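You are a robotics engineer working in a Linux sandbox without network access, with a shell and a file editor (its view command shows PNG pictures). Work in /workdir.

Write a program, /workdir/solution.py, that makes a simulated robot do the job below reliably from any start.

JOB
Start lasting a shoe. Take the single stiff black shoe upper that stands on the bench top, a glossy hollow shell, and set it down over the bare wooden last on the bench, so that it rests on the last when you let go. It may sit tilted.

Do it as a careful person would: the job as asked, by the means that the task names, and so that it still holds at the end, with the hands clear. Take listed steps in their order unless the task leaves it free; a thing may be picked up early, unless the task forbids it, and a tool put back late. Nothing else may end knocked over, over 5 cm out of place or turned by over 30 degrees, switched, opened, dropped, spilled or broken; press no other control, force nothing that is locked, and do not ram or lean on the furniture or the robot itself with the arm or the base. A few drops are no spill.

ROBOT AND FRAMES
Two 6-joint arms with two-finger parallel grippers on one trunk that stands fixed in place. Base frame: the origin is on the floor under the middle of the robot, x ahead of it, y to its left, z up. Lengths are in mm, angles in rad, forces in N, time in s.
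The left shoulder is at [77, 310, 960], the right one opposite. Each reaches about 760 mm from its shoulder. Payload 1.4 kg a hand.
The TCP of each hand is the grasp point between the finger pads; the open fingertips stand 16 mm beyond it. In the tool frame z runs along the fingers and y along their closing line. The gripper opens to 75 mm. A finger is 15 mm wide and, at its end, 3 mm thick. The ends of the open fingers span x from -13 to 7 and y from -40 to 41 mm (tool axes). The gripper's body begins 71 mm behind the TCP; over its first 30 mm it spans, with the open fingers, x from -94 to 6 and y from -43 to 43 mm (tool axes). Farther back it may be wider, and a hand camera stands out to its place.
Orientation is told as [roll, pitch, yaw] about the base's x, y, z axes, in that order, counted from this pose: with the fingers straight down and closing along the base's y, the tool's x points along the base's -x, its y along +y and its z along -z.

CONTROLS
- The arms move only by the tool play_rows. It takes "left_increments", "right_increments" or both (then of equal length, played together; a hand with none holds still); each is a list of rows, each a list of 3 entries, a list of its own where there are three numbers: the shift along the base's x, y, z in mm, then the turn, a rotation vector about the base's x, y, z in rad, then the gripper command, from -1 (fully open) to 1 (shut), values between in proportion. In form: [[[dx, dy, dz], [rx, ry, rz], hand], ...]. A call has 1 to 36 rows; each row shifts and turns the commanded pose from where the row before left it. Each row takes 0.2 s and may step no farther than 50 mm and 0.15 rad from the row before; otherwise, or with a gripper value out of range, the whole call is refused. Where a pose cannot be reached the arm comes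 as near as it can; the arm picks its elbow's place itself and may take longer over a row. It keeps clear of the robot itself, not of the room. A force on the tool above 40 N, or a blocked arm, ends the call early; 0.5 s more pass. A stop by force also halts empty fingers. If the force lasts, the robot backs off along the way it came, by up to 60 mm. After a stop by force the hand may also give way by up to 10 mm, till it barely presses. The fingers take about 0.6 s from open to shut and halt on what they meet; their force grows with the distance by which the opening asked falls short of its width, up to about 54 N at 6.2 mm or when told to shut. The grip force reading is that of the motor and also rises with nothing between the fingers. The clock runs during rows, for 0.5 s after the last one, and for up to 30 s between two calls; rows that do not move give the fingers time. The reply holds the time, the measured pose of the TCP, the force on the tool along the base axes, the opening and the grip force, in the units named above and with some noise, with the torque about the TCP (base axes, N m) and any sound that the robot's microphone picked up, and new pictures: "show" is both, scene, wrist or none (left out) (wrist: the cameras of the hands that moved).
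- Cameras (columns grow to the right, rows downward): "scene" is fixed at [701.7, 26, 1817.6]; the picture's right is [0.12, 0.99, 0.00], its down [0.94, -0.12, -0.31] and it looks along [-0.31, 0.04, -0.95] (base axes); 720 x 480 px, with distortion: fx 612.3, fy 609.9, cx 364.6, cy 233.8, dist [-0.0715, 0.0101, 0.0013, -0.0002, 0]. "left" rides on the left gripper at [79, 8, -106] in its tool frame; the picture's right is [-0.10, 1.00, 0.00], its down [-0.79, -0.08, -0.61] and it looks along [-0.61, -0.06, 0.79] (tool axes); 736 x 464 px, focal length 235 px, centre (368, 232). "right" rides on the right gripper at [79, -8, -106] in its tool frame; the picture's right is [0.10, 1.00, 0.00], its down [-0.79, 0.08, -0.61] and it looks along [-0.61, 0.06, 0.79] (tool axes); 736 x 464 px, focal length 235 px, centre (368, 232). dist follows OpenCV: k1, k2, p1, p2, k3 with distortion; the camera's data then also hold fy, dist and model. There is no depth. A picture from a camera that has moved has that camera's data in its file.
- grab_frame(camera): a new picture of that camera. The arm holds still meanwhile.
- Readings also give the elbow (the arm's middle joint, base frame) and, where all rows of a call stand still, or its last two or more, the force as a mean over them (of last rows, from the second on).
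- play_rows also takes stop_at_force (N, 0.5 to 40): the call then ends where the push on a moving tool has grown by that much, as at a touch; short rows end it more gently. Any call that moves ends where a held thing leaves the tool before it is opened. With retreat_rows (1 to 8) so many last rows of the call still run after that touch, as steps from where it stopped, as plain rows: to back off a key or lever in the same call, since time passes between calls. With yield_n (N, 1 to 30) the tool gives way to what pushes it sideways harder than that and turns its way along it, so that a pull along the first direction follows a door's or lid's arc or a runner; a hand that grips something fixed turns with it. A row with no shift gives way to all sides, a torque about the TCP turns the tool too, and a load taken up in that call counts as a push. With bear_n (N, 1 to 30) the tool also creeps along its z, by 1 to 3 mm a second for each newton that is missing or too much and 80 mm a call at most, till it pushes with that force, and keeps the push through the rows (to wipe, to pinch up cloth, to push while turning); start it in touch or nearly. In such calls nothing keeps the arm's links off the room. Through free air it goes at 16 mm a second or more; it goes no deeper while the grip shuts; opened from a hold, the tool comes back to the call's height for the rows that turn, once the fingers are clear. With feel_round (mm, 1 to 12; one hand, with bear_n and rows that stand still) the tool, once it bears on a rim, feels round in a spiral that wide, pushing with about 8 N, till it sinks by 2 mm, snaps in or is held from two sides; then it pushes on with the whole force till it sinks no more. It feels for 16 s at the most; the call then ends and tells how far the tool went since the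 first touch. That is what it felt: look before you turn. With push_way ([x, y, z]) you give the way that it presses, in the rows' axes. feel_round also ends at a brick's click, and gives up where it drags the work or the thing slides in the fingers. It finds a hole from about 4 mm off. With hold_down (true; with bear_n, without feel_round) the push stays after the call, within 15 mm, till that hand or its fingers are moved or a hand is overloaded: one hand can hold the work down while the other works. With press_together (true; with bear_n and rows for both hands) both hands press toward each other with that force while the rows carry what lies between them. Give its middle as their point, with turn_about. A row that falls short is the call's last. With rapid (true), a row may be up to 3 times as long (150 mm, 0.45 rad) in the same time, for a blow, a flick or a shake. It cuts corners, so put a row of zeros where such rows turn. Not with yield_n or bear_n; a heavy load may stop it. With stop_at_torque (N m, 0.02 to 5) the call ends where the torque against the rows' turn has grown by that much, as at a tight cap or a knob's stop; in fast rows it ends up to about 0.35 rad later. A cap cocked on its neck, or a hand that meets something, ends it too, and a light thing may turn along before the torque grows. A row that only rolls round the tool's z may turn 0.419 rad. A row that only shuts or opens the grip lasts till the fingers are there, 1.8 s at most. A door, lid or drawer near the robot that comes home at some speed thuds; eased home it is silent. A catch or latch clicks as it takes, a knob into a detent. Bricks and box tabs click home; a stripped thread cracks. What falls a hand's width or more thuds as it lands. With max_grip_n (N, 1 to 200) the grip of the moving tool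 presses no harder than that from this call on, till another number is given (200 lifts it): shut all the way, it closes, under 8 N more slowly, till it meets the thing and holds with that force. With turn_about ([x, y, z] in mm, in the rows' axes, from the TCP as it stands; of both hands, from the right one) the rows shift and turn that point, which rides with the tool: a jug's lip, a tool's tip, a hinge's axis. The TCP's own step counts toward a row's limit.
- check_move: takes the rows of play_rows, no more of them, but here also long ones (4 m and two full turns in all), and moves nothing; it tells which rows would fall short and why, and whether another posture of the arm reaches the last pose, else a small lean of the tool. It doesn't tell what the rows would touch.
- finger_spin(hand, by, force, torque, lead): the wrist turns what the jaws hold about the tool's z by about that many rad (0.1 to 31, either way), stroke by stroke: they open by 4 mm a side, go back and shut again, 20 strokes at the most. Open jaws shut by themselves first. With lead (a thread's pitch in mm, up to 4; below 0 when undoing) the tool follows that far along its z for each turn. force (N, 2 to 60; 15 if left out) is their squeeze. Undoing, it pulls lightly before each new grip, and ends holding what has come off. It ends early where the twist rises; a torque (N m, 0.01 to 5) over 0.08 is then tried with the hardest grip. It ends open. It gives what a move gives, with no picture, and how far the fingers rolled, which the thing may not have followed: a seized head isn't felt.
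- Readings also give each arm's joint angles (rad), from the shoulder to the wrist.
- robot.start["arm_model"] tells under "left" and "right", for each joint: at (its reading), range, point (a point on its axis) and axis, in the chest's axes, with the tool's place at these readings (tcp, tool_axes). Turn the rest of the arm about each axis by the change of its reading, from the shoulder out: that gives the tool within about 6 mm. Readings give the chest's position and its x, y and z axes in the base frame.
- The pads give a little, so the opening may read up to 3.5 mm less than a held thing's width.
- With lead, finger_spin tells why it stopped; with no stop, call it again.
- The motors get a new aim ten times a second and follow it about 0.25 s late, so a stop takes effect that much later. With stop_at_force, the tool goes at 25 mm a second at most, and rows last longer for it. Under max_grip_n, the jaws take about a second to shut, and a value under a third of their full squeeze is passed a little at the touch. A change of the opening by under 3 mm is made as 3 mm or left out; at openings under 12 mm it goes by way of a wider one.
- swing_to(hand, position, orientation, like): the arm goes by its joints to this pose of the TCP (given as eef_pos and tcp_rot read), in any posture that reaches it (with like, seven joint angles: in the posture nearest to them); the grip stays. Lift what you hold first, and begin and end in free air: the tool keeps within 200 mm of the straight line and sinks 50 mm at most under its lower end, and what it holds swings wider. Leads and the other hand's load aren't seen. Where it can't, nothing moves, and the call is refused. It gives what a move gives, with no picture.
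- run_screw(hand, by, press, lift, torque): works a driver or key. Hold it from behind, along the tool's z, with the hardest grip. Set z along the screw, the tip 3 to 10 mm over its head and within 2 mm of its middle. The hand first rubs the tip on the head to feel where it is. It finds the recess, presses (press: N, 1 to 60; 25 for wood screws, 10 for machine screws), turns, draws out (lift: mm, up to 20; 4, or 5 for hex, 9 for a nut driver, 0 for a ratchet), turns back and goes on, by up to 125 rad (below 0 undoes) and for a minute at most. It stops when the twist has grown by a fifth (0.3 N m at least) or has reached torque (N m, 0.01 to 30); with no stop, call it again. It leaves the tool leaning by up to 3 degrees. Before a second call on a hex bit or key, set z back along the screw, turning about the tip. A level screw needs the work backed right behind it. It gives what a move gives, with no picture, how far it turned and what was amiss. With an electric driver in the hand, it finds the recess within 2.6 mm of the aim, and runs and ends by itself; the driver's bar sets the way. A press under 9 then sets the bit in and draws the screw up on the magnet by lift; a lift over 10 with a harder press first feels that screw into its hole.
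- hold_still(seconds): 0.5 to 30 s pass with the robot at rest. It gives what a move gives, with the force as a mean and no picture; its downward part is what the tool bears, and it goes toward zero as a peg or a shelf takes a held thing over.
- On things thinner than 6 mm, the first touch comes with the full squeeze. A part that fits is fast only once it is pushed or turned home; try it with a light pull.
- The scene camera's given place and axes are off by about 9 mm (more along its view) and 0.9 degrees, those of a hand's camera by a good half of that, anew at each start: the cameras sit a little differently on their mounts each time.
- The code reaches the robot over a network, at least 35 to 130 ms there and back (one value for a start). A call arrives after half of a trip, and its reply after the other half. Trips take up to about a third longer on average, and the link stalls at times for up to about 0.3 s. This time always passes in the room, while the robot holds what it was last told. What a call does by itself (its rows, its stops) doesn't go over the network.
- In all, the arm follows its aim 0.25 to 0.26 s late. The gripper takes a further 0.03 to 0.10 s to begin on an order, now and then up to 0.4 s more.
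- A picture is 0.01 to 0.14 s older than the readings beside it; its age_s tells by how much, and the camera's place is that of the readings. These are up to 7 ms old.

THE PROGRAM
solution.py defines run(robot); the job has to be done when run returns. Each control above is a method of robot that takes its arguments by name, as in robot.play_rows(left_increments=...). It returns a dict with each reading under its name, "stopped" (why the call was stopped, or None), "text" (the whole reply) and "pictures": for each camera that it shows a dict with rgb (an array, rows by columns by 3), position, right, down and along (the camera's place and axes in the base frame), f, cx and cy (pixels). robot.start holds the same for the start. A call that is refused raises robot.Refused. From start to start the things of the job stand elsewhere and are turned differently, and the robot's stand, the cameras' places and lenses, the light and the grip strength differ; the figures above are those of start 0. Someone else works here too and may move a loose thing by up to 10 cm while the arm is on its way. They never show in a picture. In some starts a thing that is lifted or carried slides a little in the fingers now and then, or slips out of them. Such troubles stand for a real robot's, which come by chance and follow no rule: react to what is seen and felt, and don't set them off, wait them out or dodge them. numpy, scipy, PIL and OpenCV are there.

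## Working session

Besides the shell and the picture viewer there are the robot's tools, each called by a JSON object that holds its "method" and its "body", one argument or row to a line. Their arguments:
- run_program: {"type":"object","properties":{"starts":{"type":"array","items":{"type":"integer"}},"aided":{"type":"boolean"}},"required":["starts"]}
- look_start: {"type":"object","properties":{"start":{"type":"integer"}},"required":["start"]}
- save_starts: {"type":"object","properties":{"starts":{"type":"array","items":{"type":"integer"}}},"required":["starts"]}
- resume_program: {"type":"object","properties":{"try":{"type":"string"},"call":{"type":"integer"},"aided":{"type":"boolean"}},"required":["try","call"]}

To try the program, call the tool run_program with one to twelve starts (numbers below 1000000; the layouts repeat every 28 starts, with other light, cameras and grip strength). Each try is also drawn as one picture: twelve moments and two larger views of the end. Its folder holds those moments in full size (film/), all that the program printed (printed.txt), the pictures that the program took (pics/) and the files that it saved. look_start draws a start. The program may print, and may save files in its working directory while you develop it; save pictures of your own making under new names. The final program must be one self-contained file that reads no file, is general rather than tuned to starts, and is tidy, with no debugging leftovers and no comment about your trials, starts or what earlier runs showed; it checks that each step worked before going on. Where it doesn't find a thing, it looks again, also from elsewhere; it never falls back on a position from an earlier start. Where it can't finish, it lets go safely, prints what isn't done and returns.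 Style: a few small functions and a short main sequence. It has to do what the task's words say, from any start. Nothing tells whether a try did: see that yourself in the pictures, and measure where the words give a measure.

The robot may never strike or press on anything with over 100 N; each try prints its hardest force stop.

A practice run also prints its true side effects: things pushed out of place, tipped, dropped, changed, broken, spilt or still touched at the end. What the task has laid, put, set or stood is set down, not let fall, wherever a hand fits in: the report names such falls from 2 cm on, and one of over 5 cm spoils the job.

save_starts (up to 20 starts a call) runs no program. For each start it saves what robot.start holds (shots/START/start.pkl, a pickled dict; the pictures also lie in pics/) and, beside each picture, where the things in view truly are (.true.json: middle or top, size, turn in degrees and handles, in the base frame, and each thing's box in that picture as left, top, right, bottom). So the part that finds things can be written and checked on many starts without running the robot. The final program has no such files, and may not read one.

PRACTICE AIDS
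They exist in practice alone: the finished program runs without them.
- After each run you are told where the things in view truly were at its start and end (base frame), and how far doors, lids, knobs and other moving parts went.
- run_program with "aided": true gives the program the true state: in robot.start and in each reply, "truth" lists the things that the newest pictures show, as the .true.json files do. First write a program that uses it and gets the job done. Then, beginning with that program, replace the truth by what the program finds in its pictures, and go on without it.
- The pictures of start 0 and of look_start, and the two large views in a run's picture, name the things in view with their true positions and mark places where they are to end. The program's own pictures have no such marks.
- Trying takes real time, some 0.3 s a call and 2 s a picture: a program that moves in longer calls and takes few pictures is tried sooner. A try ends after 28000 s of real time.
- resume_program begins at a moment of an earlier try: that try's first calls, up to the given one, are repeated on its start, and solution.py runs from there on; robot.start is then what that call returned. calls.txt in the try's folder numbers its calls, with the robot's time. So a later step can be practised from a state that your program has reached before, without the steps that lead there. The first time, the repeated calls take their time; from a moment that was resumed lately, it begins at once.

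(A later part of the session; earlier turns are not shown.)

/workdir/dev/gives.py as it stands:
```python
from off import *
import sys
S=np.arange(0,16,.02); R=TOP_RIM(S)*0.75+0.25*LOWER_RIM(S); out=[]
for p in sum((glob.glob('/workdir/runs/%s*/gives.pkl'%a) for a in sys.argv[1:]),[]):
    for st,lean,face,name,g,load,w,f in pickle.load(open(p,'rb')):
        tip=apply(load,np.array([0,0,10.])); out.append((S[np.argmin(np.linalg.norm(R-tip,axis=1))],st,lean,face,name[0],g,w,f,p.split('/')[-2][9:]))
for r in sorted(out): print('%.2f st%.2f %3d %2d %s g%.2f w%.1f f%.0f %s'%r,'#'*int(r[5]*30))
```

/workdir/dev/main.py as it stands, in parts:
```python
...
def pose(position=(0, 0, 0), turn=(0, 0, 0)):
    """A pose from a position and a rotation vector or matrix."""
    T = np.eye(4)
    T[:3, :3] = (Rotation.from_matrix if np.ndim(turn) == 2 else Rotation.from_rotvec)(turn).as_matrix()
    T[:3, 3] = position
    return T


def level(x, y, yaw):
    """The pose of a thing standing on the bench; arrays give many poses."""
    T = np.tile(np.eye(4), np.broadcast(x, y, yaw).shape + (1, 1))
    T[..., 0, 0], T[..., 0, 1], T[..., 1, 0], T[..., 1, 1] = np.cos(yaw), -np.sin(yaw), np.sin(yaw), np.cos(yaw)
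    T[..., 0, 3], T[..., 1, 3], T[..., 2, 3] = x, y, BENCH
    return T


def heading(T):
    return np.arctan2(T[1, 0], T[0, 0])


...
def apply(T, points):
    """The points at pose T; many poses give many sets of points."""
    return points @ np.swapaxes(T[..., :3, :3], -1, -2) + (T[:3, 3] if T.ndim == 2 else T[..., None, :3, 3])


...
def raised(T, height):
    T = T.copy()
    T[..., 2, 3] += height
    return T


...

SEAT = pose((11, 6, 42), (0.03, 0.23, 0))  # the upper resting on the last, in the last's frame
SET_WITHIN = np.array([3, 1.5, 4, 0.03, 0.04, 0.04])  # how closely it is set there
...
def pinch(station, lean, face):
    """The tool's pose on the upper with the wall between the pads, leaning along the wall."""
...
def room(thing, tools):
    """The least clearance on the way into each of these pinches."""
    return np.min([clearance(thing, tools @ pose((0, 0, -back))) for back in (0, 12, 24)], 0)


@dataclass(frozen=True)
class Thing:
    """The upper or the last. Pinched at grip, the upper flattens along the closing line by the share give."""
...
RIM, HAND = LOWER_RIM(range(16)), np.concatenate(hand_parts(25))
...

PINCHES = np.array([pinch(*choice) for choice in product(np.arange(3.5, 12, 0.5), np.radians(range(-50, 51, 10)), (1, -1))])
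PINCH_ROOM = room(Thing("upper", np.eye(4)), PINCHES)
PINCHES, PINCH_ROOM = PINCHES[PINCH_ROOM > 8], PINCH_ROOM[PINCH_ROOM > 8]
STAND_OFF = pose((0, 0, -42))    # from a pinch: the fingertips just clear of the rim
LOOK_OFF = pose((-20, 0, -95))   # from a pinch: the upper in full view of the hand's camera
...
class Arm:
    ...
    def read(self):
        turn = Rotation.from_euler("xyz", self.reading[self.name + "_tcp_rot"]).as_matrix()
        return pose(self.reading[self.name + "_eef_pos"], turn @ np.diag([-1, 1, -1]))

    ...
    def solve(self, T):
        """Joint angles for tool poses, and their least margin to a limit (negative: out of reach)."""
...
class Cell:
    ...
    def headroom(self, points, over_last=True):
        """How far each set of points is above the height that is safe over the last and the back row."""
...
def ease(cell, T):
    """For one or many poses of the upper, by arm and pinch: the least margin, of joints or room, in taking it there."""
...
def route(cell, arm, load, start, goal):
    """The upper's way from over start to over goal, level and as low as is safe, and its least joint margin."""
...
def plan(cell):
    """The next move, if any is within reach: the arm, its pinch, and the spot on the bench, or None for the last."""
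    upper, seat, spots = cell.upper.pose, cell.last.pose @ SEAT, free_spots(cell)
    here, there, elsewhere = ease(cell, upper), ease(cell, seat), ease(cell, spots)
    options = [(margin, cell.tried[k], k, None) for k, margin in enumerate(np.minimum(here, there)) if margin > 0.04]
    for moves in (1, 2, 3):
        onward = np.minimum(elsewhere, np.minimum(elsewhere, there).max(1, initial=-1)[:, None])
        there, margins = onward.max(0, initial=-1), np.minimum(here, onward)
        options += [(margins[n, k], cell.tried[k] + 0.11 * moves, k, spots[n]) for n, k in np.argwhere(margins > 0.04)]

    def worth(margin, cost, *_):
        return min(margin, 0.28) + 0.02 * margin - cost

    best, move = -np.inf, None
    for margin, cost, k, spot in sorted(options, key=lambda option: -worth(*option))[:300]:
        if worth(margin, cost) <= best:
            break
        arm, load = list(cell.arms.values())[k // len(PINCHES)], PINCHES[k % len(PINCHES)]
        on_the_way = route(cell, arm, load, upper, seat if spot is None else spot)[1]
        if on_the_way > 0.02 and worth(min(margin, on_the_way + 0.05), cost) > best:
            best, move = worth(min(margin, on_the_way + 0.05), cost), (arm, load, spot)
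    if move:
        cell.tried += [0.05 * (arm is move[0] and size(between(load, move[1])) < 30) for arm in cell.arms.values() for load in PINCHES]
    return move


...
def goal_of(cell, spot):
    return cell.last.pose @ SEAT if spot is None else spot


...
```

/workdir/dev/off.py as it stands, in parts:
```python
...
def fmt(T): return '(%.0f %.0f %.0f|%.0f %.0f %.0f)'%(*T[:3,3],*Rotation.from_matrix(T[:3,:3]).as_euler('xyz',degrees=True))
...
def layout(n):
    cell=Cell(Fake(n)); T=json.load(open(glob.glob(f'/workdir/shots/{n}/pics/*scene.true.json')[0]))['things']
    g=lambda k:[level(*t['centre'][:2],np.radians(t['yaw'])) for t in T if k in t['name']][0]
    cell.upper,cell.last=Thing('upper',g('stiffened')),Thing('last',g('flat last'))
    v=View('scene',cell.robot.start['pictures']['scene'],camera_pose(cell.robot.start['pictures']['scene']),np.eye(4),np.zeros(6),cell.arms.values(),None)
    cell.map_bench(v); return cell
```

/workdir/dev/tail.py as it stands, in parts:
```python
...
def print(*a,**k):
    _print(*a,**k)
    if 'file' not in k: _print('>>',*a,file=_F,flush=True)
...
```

{"method": "run_program", "body": {
  "starts": [17,3,7,8],
  "aided": true
}}

```text
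start 17: the program ran to its end; ended at 291 s after 283 calls; force stops 0; side effects: none; picture: runs/023_start17/film.png
truly, at the start (base frame, mm): stiffened upper middle [465.0, 171.0, 829.0], turned -16.0 degrees; right-foot square-toed flat last middle [447.0, -105.0, 839.0], turned -22.0 degrees; lasting margin middle [671.0, -148.0, 900.0], its own corners [[740.0, -120.0, 887.0], [622.0, -119.0, 914.0], [622.0, -172.0, 914.0], [740.0, -188.0, 887.0]], 44% lying open; lasting margin middle [671.0, -2.0, 901.0], its own corners [[740.0, 37.0, 887.0], [622.0, 22.0, 915.0], [622.0, -31.0, 916.0], [740.0, -31.0, 887.0]], 49% lying open; bench stove knob middle [650.0, 558.0, 858.0], turned to 0.0 degrees (shut 0.0, open 150.0)
truly, at the end (base frame, mm): stiffened upper middle [482.0, 260.0, 829.0], turned -41.0 degrees; right-foot square-toed flat last middle [447.0, -105.0, 839.0], turned -22.0 degrees; bench stove knob middle [650.0, 558.0, 858.0], turned to 0.0 degrees (shut 0.0, open 150.0); bound insole middle [750.0, 301.0, 807.0], turned 2.0 degrees; bound insole middle [750.0, 301.0, 802.0], turned 0.0 degrees; shoe on its last middle [740.0, 149.0, 853.0], turned -180.0 degrees; lasting margin middle [671.0, -2.0, 901.0], its own corners [[740.0, 37.0, 887.0], [622.0, 22.0, 915.0], [622.0, -31.0, 916.0], [740.0, -31.0, 887.0]], 49% lying open; shoe on its last middle [740.0, -1.0, 853.0], turned -180.0 degrees
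truly, parts that move: bench stove knob turns from 0 (shut) to 150 (open) degrees: 0 at the start, 0 to 0 on the way, 0 at the end

start 3: the program ran to its end; ended at 317 s after 269 calls; force stops 0; side effects: none; picture: runs/023_start3/film.png
truly, at the start (base frame, mm): stiffened upper middle [530.0, 177.0, 829.0], turned 114.0 degrees; right-foot square-toed flat last middle [546.0, -48.0, 839.0], turned -178.0 degrees
truly, at the end (base frame, mm): stiffened upper middle [675.0, 182.0, 830.0], turned 55.0 degrees; right-foot square-toed flat last middle [546.0, -48.0, 839.0], turned -178.0 degrees; lasting margin middle [771.0, -2.0, 901.0], its own corners [[840.0, 37.0, 887.0], [722.0, 22.0, 915.0], [722.0, -31.0, 916.0], [840.0, -31.0, 887.0]], 49% lying open; shoe on its last middle [840.0, 149.0, 853.0], turned -180.0 degrees; shoe on its last middle [840.0, -1.0, 853.0], turned -180.0 degrees; bound insole middle [862.0, 302.0, 802.0], turned -1.0 degrees; bound insole middle [876.0, 303.0, 807.0], turned 1.0 degrees; lasting margin middle [771.0, -148.0, 900.0], its own corners [[840.0, -120.0, 887.0], [722.0, -119.0, 914.0], [722.0, -172.0, 914.0], [840.0, -188.0, 887.0]], 44% lying open; shoe on its last middle [840.0, -150.0, 853.0], turned 180.0 degrees; left-foot rubber outsole middle [1066.0, 80.0, 805.0], turned -90.0 degrees; bench stove knob middle [750.0, 558.0, 858.0], turned to 0.0 degrees (shut 0.0, open 150.0)
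truly, parts that move: bench stove knob turns from 0 (shut) to 150 (open) degrees: 0 at the start, 0 to 0 on the way, 0 at the end; pincer handle turns from 0 (shut) to 42 (open) degrees: 10 at the start, 10 to 10 on the way, 10 at the end

start 7: the program ran to its end; ended at 284 s after 260 calls; force stops 0; side effects: none; picture: runs/023_start7/film.png
truly, at the start (base frame, mm): stiffened upper middle [557.0, 26.0, 829.0], turned 97.0 degrees; right-foot square-toed flat last middle [528.0, -277.0, 839.0], turned 138.0 degrees
truly, at the end (base frame, mm): stiffened upper middle [641.0, 15.0, 829.0], turned 46.0 degrees; right-foot square-toed flat last middle [528.0, -277.0, 839.0], turned 138.0 degrees; lasting margin middle [771.0, -52.0, 901.0], its own corners [[840.0, -13.0, 887.0], [722.0, -28.0, 915.0], [722.0, -81.0, 916.0], [840.0, -81.0, 887.0]], 49% lying open; shoe on its last middle [840.0, -51.0, 853.0], turned -180.0 degrees; lasting margin middle [771.0, -198.0, 900.0], its own corners [[840.0, -170.0, 887.0], [722.0, -169.0, 914.0], [722.0, -222.0, 914.0], [840.0, -238.0, 887.0]], 44% lying open; shoe on its last middle [840.0, 99.0, 853.0], turned -180.0 degrees; shoe on its last middle [840.0, -200.0, 853.0], turned 180.0 degrees; bound insole middle [850.0, 250.0, 807.0], turned 2.0 degrees; pincer handle middle [830.0, -335.0, 809.0], turned to 10.0 degrees (shut 0.0, open 42.0); pincers middle [828.0, -356.0, 809.0], turned 9.0 degrees; left-foot rubber outsole middle [1066.0, 30.0, 805.0], turned -90.0 degrees
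truly, parts that move: pincer handle turns from 0 (shut) to 42 (open) degrees: 10 at the start, 10 to 10 on the way, 10 at the end

start 8: the program ran to its end; ended at 234 s after 203 calls; force stops 0; side effects: none; picture: runs/023_start8/film.png
truly, at the start (base frame, mm): stiffened upper middle [514.0, 211.0, 829.0], turned 126.0 degrees; right-foot square-toed flat last middle [508.0, -149.0, 839.0], turned -131.0 degrees
truly, at the end (base frame, mm): stiffened upper middle [626.0, 227.0, 829.0], turned 71.0 degrees; right-foot square-toed flat last middle [508.0, -149.0, 839.0], turned -131.0 degrees; shoe on its last middle [790.0, 99.0, 853.0], turned -180.0 degrees; bound insole middle [800.0, 250.0, 807.0], turned 2.0 degrees; bound insole middle [800.0, 250.0, 802.0], turned 0.0 degrees; lasting margin middle [721.0, -52.0, 901.0], its own corners [[790.0, -13.0, 887.0], [672.0, -28.0, 915.0], [672.0, -81.0, 916.0], [790.0, -81.0, 887.0]], 49% lying open; shoe on its last middle [790.0, -51.0, 853.0], turned -180.0 degrees; bench stove knob middle [700.0, 508.0, 858.0], turned to 0.0 degrees (shut 0.0, open 150.0); lasting margin middle [721.0, -198.0, 900.0], its own corners [[790.0, -170.0, 887.0], [672.0, -169.0, 914.0], [672.0, -222.0, 914.0], [790.0, -238.0, 887.0]], 44% lying open; shoe on its last middle [790.0, -200.0, 853.0], turned 180.0 degrees; left-foot rubber outsole middle [1016.0, 30.0, 805.0], turned -90.0 degrees; bench gas stove middle [885.0, 490.0, 867.0], turned -90.0 degrees
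truly, parts that move: bench stove knob turns from 0 (shut) to 150 (open) degrees: 0 at the start, 0 to 0 on the way, 0 at the end; heel tack slides from 0 (shut) to 10 (open) mm: 0 at the start, 0 to 0 on the way, 0 at the end
```

```bash
cd /workdir/dev; python3 gives.py 023
```

```text
3.58 st3.25 -20  1 l g0.13 w2.3 f10 17 ###
3.78 st3.50 -20  1 l g0.12 w1.5 f20 17 ###
3.94 st3.75 -40  1 l g0.02 w1.7 f19 17 
4.08 st4.00 -40  1 l g0.00 w1.5 f30 17 
4.28 st4.25 -30  1 l g0.27 w1.7 f16 17 ########
4.56 st4.50 -20  1 l g0.41 w1.7 f16 17 ############
4.88 st4.75 -10  1 l g0.41 w2.1 f15 17 ############
5.06 st5.00 -20  1 l g0.35 w1.7 f18 17 ##########
5.26 st5.25 -20  1 l g0.05 w1.5 f18 17 #
5.46 st5.50 -20  1 l g0.02 w1.7 f20 17 
5.74 st5.75 -10  1 l g0.12 w1.7 f19 17 ###
6.02 st6.00 -10  1 l g0.30 w2.5 f15 17 ########
6.30 st6.25   0  1 l g0.35 w2.1 f16 17 ##########
6.48 st6.25  50 -1 l g0.23 w1.4 f15 8 #######
6.54 st6.50 -10  1 l g0.10 w0.8 f52 17 ###
6.82 st6.75   0  1 l g0.11 w1.5 f29 17 ###
7.04 st7.00 -10  1 l g0.21 w4.4 f15 17 ######
8.68 st9.00 -20  1 l g0.14 w2.4 f13 8 ####
8.78 st9.00 -20  1 l g0.20 w3.0 f16 3 #####
8.94 st9.00  10 -1 l g0.27 w3.1 f14 8 ########
8.96 st9.00  20 -1 l g0.29 w3.1 f16 3 ########
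9.08 st9.25 -40  1 l g0.29 w2.4 f14 8 ########
9.14 st9.25 -30  1 l g0.27 w2.1 f17 3 ########
9.14 st9.25 -20  1 l g0.34 w1.8 f16 7 ##########
9.18 st9.25  10 -1 l g0.22 w2.8 f14 8 ######
9.30 st9.50 -40  1 l g0.19 w1.8 f16 8 #####
9.30 st9.50  20 -1 l g0.23 w1.8 f16 8 ######
9.38 st9.50 -30  1 l g0.17 w1.6 f18 3 #####
9.46 st9.50 -30  1 l g0.12 w1.8 f18 7 ###
9.58 st9.75 -20  1 l g0.03 w1.4 f26 8 #
9.60 st9.50  20 -1 l g0.10 w1.8 f18 3 ##
9.62 st9.75 -20  1 l g0.02 w1.6 f19 3 
9.62 st9.75 -20  1 l g0.04 w1.6 f36 7 #
9.66 st9.75  10 -1 l g0.18 w1.8 f15 8 #####
9.80 st10.00 -40  1 l g0.19 w1.8 f16 8 #####
9.90 st10.00 -30  1 l g0.27 w1.6 f18 7 ########
10.22 st10.25 -30  1 l g0.07 w1.8 f19 3 ##
10.24 st10.25 -30  1 l g0.16 w1.8 f18 7 ####
10.30 st10.25  10 -1 l g0.06 w2.1 f20 3 #
10.48 st10.50 -20  1 l g0.05 w1.8 f18 7 #
10.52 st10.50 -20  1 l g0.02 w1.8 f19 3 
10.54 st10.50  10 -1 l g0.05 w1.8 f18 7 #
10.60 st10.50  10 -1 l g0.07 w1.6 f19 3 ##
10.80 st10.75 -20  1 l g0.05 w1.6 f19 3 #
10.80 st10.75 -20  1 l g0.09 w1.8 f18 7 ##
10.82 st10.75  10 -1 l g0.06 w1.6 f20 3 #
10.92 st11.00 -20  1 l g0.38 w1.9 f14 3 ###########
10.98 st11.00 -20  1 l g0.45 w1.6 f16 7 #############
11.02 st11.00  20 -1 l g0.05 w1.8 f19 3 #
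11.02 st11.00  20 -1 l g0.08 w2.1 f20 7 ##
11.18 st11.25 -20  1 l g0.40 w2.3 f15 3 ############
11.22 st11.25 -10  1 l g0.39 w2.1 f14 7 ###########
11.32 st11.25  20 -1 l g0.08 w3.4 f20 7 ##
11.46 st11.50 -10  1 l g0.27 w2.1 f16 7 ########
11.56 st11.50  10 -1 l g0.08 w2.6 f19 7 ##
```

```bash
cd /workdir/dev && python3 - <<'EOF'
s=open('main.py').read()
def sub(a,b,new):
    global s
    i=s.index(a); j=s.index(b,i) if b else len(s); s=s[:i]+new+s[j:]
def rep(a,b):
    global s
    assert s.count(a)==1,(a,s.count(a)); s=s.replace(a,b)
sub('PINCHES = np.array([pinch(*choice)','STAND_OFF =','''FIRM = (3.9, 5.4, 10.5)  # stations at which a pinch leaves the upper in shape
PINCHES, PINCH_ROOM, FLATTENS = open_pinches(FIRM + (3.5, 4.5, 5, 6, 6.5, 9, 9.7, 11, 11.5))
''')
rep('''@dataclass(frozen=True)''','''def open_pinches(stations):
    """The pinches that the open hand can slide into, with their room, and whether they flatten the upper."""
    choices = np.array(list(product(stations, np.radians(range(-50, 51, 10)), (1, -1))))
    pinches = np.array([pinch(*choice) for choice in choices])
    gaps = room(Thing("upper", np.eye(4)), pinches)
    return pinches[gaps > 7.5], gaps[gaps > 7.5], ~np.isin(choices[gaps > 7.5, 0], FIRM)


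@dataclass(frozen=True)''')
rep('ease(cell, seat), ease(cell, spots)','ease(cell, seat) - 0.22 * np.tile(FLATTENS, 2), ease(cell, spots)')
rep('SEAT = pose((11, 6, 42), (0.03, 0.23, 0))','SEAT = pose((11, 6, 45), (0.06, 0.26, 0))')
open('main.py','w').write(s)
EOF
cat > plans.py <<'EOF'
import time,sys
from off import *
print(len(PINCHES),(~FLATTENS).sum())
for n in range(20):
    t=time.time(); cell=layout(n); out=[]
    for k in range(5):
        m=plan(cell)
        if not m: out.append('NONE'); break
        arm,load,spot=m; i=int(np.argmin(np.abs(PINCHES-load).sum((1,2)))); g=goal_of(cell,spot); a=list(cell.arms).index(arm.name)*len(PINCHES)+i
        out.append('%s%d%s m%.2f/%.2f/%.2f %s'%(arm.name[0],i,'*'*int(FLATTENS[i]),ease(cell,cell.upper.pose)[a],route(cell,arm,load,cell.upper.pose,g)[1],ease(cell,g)[a],'LAST' if spot is None else '(%.0f %.0f %.0f)'%(*spot[:2,3],np.degrees(heading(spot)))))
        if spot is None: break
        cell.upper=Thing('upper',spot)
    re=''
    for C in (pose((14,-8,38),Rotation.from_euler('xyz',(35,14,3),degrees=True).as_matrix()),pose((8,16,41),Rotation.from_euler('xyz',(-24,14,3),degrees=True).as_matrix())):
        cell.upper=Thing('upper',cell.last.pose@C); m=plan(cell); re+='-' if not m else 'D' if m[2] is None else 's'
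    print(n,re,' > '.join(out),flush=True)
EOF
python3 plans.py
```

```text
73 21
0 DD l14 m0.21/0.20/0.21 LAST
1 DD l19 m0.25/0.27/0.25 (545 120 105) > l48* m0.27/0.43/0.27 (545 120 -135) > r13 m0.25/0.29/0.26 LAST
2 DD l20 m0.18/0.29/0.19 (570 0 90) > l14 m0.21/0.18/0.21 LAST
3 DD l13 m0.26/0.44/0.26 LAST
4 -- NONE
5 sD l16 m0.29/0.34/0.29 LAST
6 sD l57* m0.18/0.26/0.18 (515 40 15) > r6 m0.22/0.30/0.23 LAST
7 DD l16 m0.29/0.36/0.29 (550 0 135) > r16 m0.29/0.39/0.29 LAST
8 DD l12 m0.29/0.50/0.29 (490 80 -135) > r12 m0.29/0.51/0.29 LAST
9 -D r53* m0.20/0.22/0.16 (575 -40 150) > r20 m0.19/0.22/0.17 LAST
10 DD l13 m0.26/0.35/0.26 LAST
11 DD r26* m0.24/0.34/0.24 (520 80 -30) > r4 m0.28/0.35/0.28 LAST
12 -D l67* m0.28/0.42/0.28 (495 160 135) > l15 m0.26/0.24/0.26 LAST
13 Ds l6 m0.23/0.27/0.23 (530 40 -45) > r1 m0.30/0.35/0.30 LAST
14 -D l70* m0.16/0.22/0.16 (545 240 105) > l15 m0.26/0.46/0.26 (545 120 135) > l12 m0.29/0.54/0.29 (545 120 135) > l47* m0.30/0.59/0.30 (545 120 135) > l52* m0.23/0.67/0.23 (545 120 135)
15 sD l11 m0.31/0.52/0.31 (455 80 -135) > r11 m0.31/0.40/0.31 LAST
16 DD l62* m0.24/0.26/0.24 (470 160 120) > l46* m0.31/0.43/0.31 (470 80 -135) > r12 m0.29/0.61/0.29 LAST
17 DD r1 m0.30/0.38/0.30 LAST
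18 -D l71* m0.18/0.33/0.18 (500 40 45) > r0 m0.20/0.34/0.20 LAST
19 sD l4 m0.28/0.41/0.28 (490 160 -90) > r12 m0.27/0.32/0.29 LAST
```

```bash
cd /workdir/dev && cat > t.py <<'EOF'
from off import *
st=FIRM+(3.5,4.5,5,6,6.5,9,9.7,11,11.5); ch=np.array(list(product(st,range(-50,51,10),(1,-1)))); P=np.array([pinch(a,np.radians(b),c) for a,b,c in ch]); ch=ch[room(Thing('upper',np.eye(4)),P)>7.5]
for n in (4,14,18,9):
    cell=layout(n); seat=cell.last.pose@SEAT; print(n,fmt(cell.last.pose),cell.near,cell.far); tools=seat@PINCHES; out=[]
    flat=raised(level(*seat[:2,3],heading(seat)),98)@PINCHES; hr=cell.headroom(apply(tools,HAND),False)
    for a in cell.arms.values():
        m=np.array([a.solve(x)[1] for x in (tools,tools@STAND_OFF,raised(tools,75),tools@LOOK_OFF,flat)]).T
        for k in range(len(PINCHES)): out.append((m[k,:2].min(),a.name[0],k,ch[k],m[k].round(2),PINCH_ROOM[k].round(),hr[k].round()))
    for o in sorted(out,key=lambda o:-o[0])[:9]: print('  ',*o[1:])
EOF
python3 t.py
```

```text
4 (493 -157 800|0 0 35) 385 680
   r 21 [  3.5 -40.    1. ] [0.39 0.32 0.21 0.05 0.67] 9.0 70.0
   r 70 [11. 20. -1.] [ 0.33  0.25  0.16 -0.22  0.63] 8.0 77.0
   r 0 [  3.9 -40.    1. ] [ 0.29  0.21  0.1  -0.26  0.57] 9.0 74.0
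   l 71 [ 11.5 -10.    1. ] [0.14 0.24 0.01 0.39 0.18] 9.0 70.0
   l 70 [11. 20. -1.] [ 0.1   0.24 -0.04  0.35  0.17] 8.0 77.0
   l 72 [11.5 10.  -1. ] [ 0.08  0.21 -0.04  0.33  0.15] 8.0 70.0
   r 26 [  4.5 -40.    1. ] [ 0.25  0.07 -0.04 -0.35  0.53] 10.0 80.0
   l 69 [11. 10. -1.] [ 0.01  0.14 -0.11  0.22  0.08] 10.0 76.0
   l 20 [10.5 10.  -1. ] [-0.    0.12 -0.14  0.17  0.07] 9.0 80.0
14 (578 -142 800|0 0 129) 445 755
   r 71 [ 11.5 -10.    1. ] [0.94 0.97 0.79 0.98 0.77] 9.0 70.0
   r 67 [ 11. -20.   1.] [0.83 0.8  0.75 0.78 0.66] 11.0 75.0
   r 66 [ 11. -30.   1.] [0.83 0.78 0.79 0.74 0.63] 11.0 67.0
   r 17 [ 10.5 -20.    1. ] [0.71 0.67 0.67 0.65 0.56] 8.0 80.0
   r 16 [ 10.5 -30.    1. ] [0.69 0.64 0.67 0.58 0.51] 11.0 80.0
   r 65 [ 11. -40.   1.] [0.63 0.56 0.63 0.49 0.6 ] 10.0 50.0
   r 15 [ 10.5 -40.    1. ] [0.59 0.53 0.59 0.47 0.46] 10.0 64.0
   r 62 [ 9.7  0.  -1. ] [0.52 0.56 0.43 0.64 0.41] 10.0 87.0
   r 57 [ 9. 20. -1.] [0.51 0.61 0.32 0.64 0.31] 9.0 96.0
18 (469 -208 800|0 0 24) 340 645
   r 21 [  3.5 -40.    1. ] [0.7  0.61 0.51 0.33 0.76] 9.0 70.0
   r 0 [  3.9 -40.    1. ] [0.61 0.46 0.36 0.16 0.74] 9.0 74.0
   r 26 [  4.5 -40.    1. ] [0.52 0.34 0.25 0.01 0.69] 10.0 80.0
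   r 22 [  3.5 -30.    1. ] [ 0.41  0.25  0.16 -0.14  0.66] 10.0 68.0
   r 70 [11. 20. -1.] [ 0.43  0.24  0.16 -0.12  0.68] 8.0 77.0
   r 1 [  3.9 -30.    1. ] [ 0.27  0.07 -0.01 -0.39  0.51] 11.0 73.0
   r 34 [  5. -30.   1.] [ 0.17 -0.05 -0.12 -0.51  0.39] 9.0 83.0
   r 27 [  4.5 -30.    1. ] [ 0.16 -0.05 -0.13 -0.47  0.4 ] 11.0 79.0
   l 71 [ 11.5 -10.    1. ] [-0.09 -0.02 -0.22  0.11 -0.  ] 9.0 70.0
9 (546 -302 800|0 0 42) 445 735
   r 70 [11. 20. -1.] [0.57 0.58 0.39 0.44 0.84] 8.0 77.0
   r 72 [11.5 10.  -1. ] [0.33 0.3  0.18 0.13 0.58] 8.0 70.0
   r 20 [10.5 10.  -1. ] [0.33 0.29 0.17 0.08 0.61] 9.0 80.0
   r 69 [11. 10. -1.] [0.31 0.28 0.16 0.09 0.58] 10.0 76.0
   r 64 [ 9.7 20.  -1. ] [ 0.29  0.21  0.11 -0.21  0.57] 8.0 89.0
   r 68 [11.  0. -1.] [ 0.04 -0.07 -0.1  -0.27  0.3 ] 10.0 75.0
   r 19 [10.5  0.  -1. ] [ 0.05 -0.12 -0.14 -0.28  0.32] 10.0 80.0
   r 63 [ 9.7 10.  -1. ] [-0.15 -0.26 -0.29 -0.38  0.28] 11.0 88.0
   r 57 [ 9. 20. -1.] [-0.03 -0.3  -0.33 -0.4   0.34] 9.0 96.0
```

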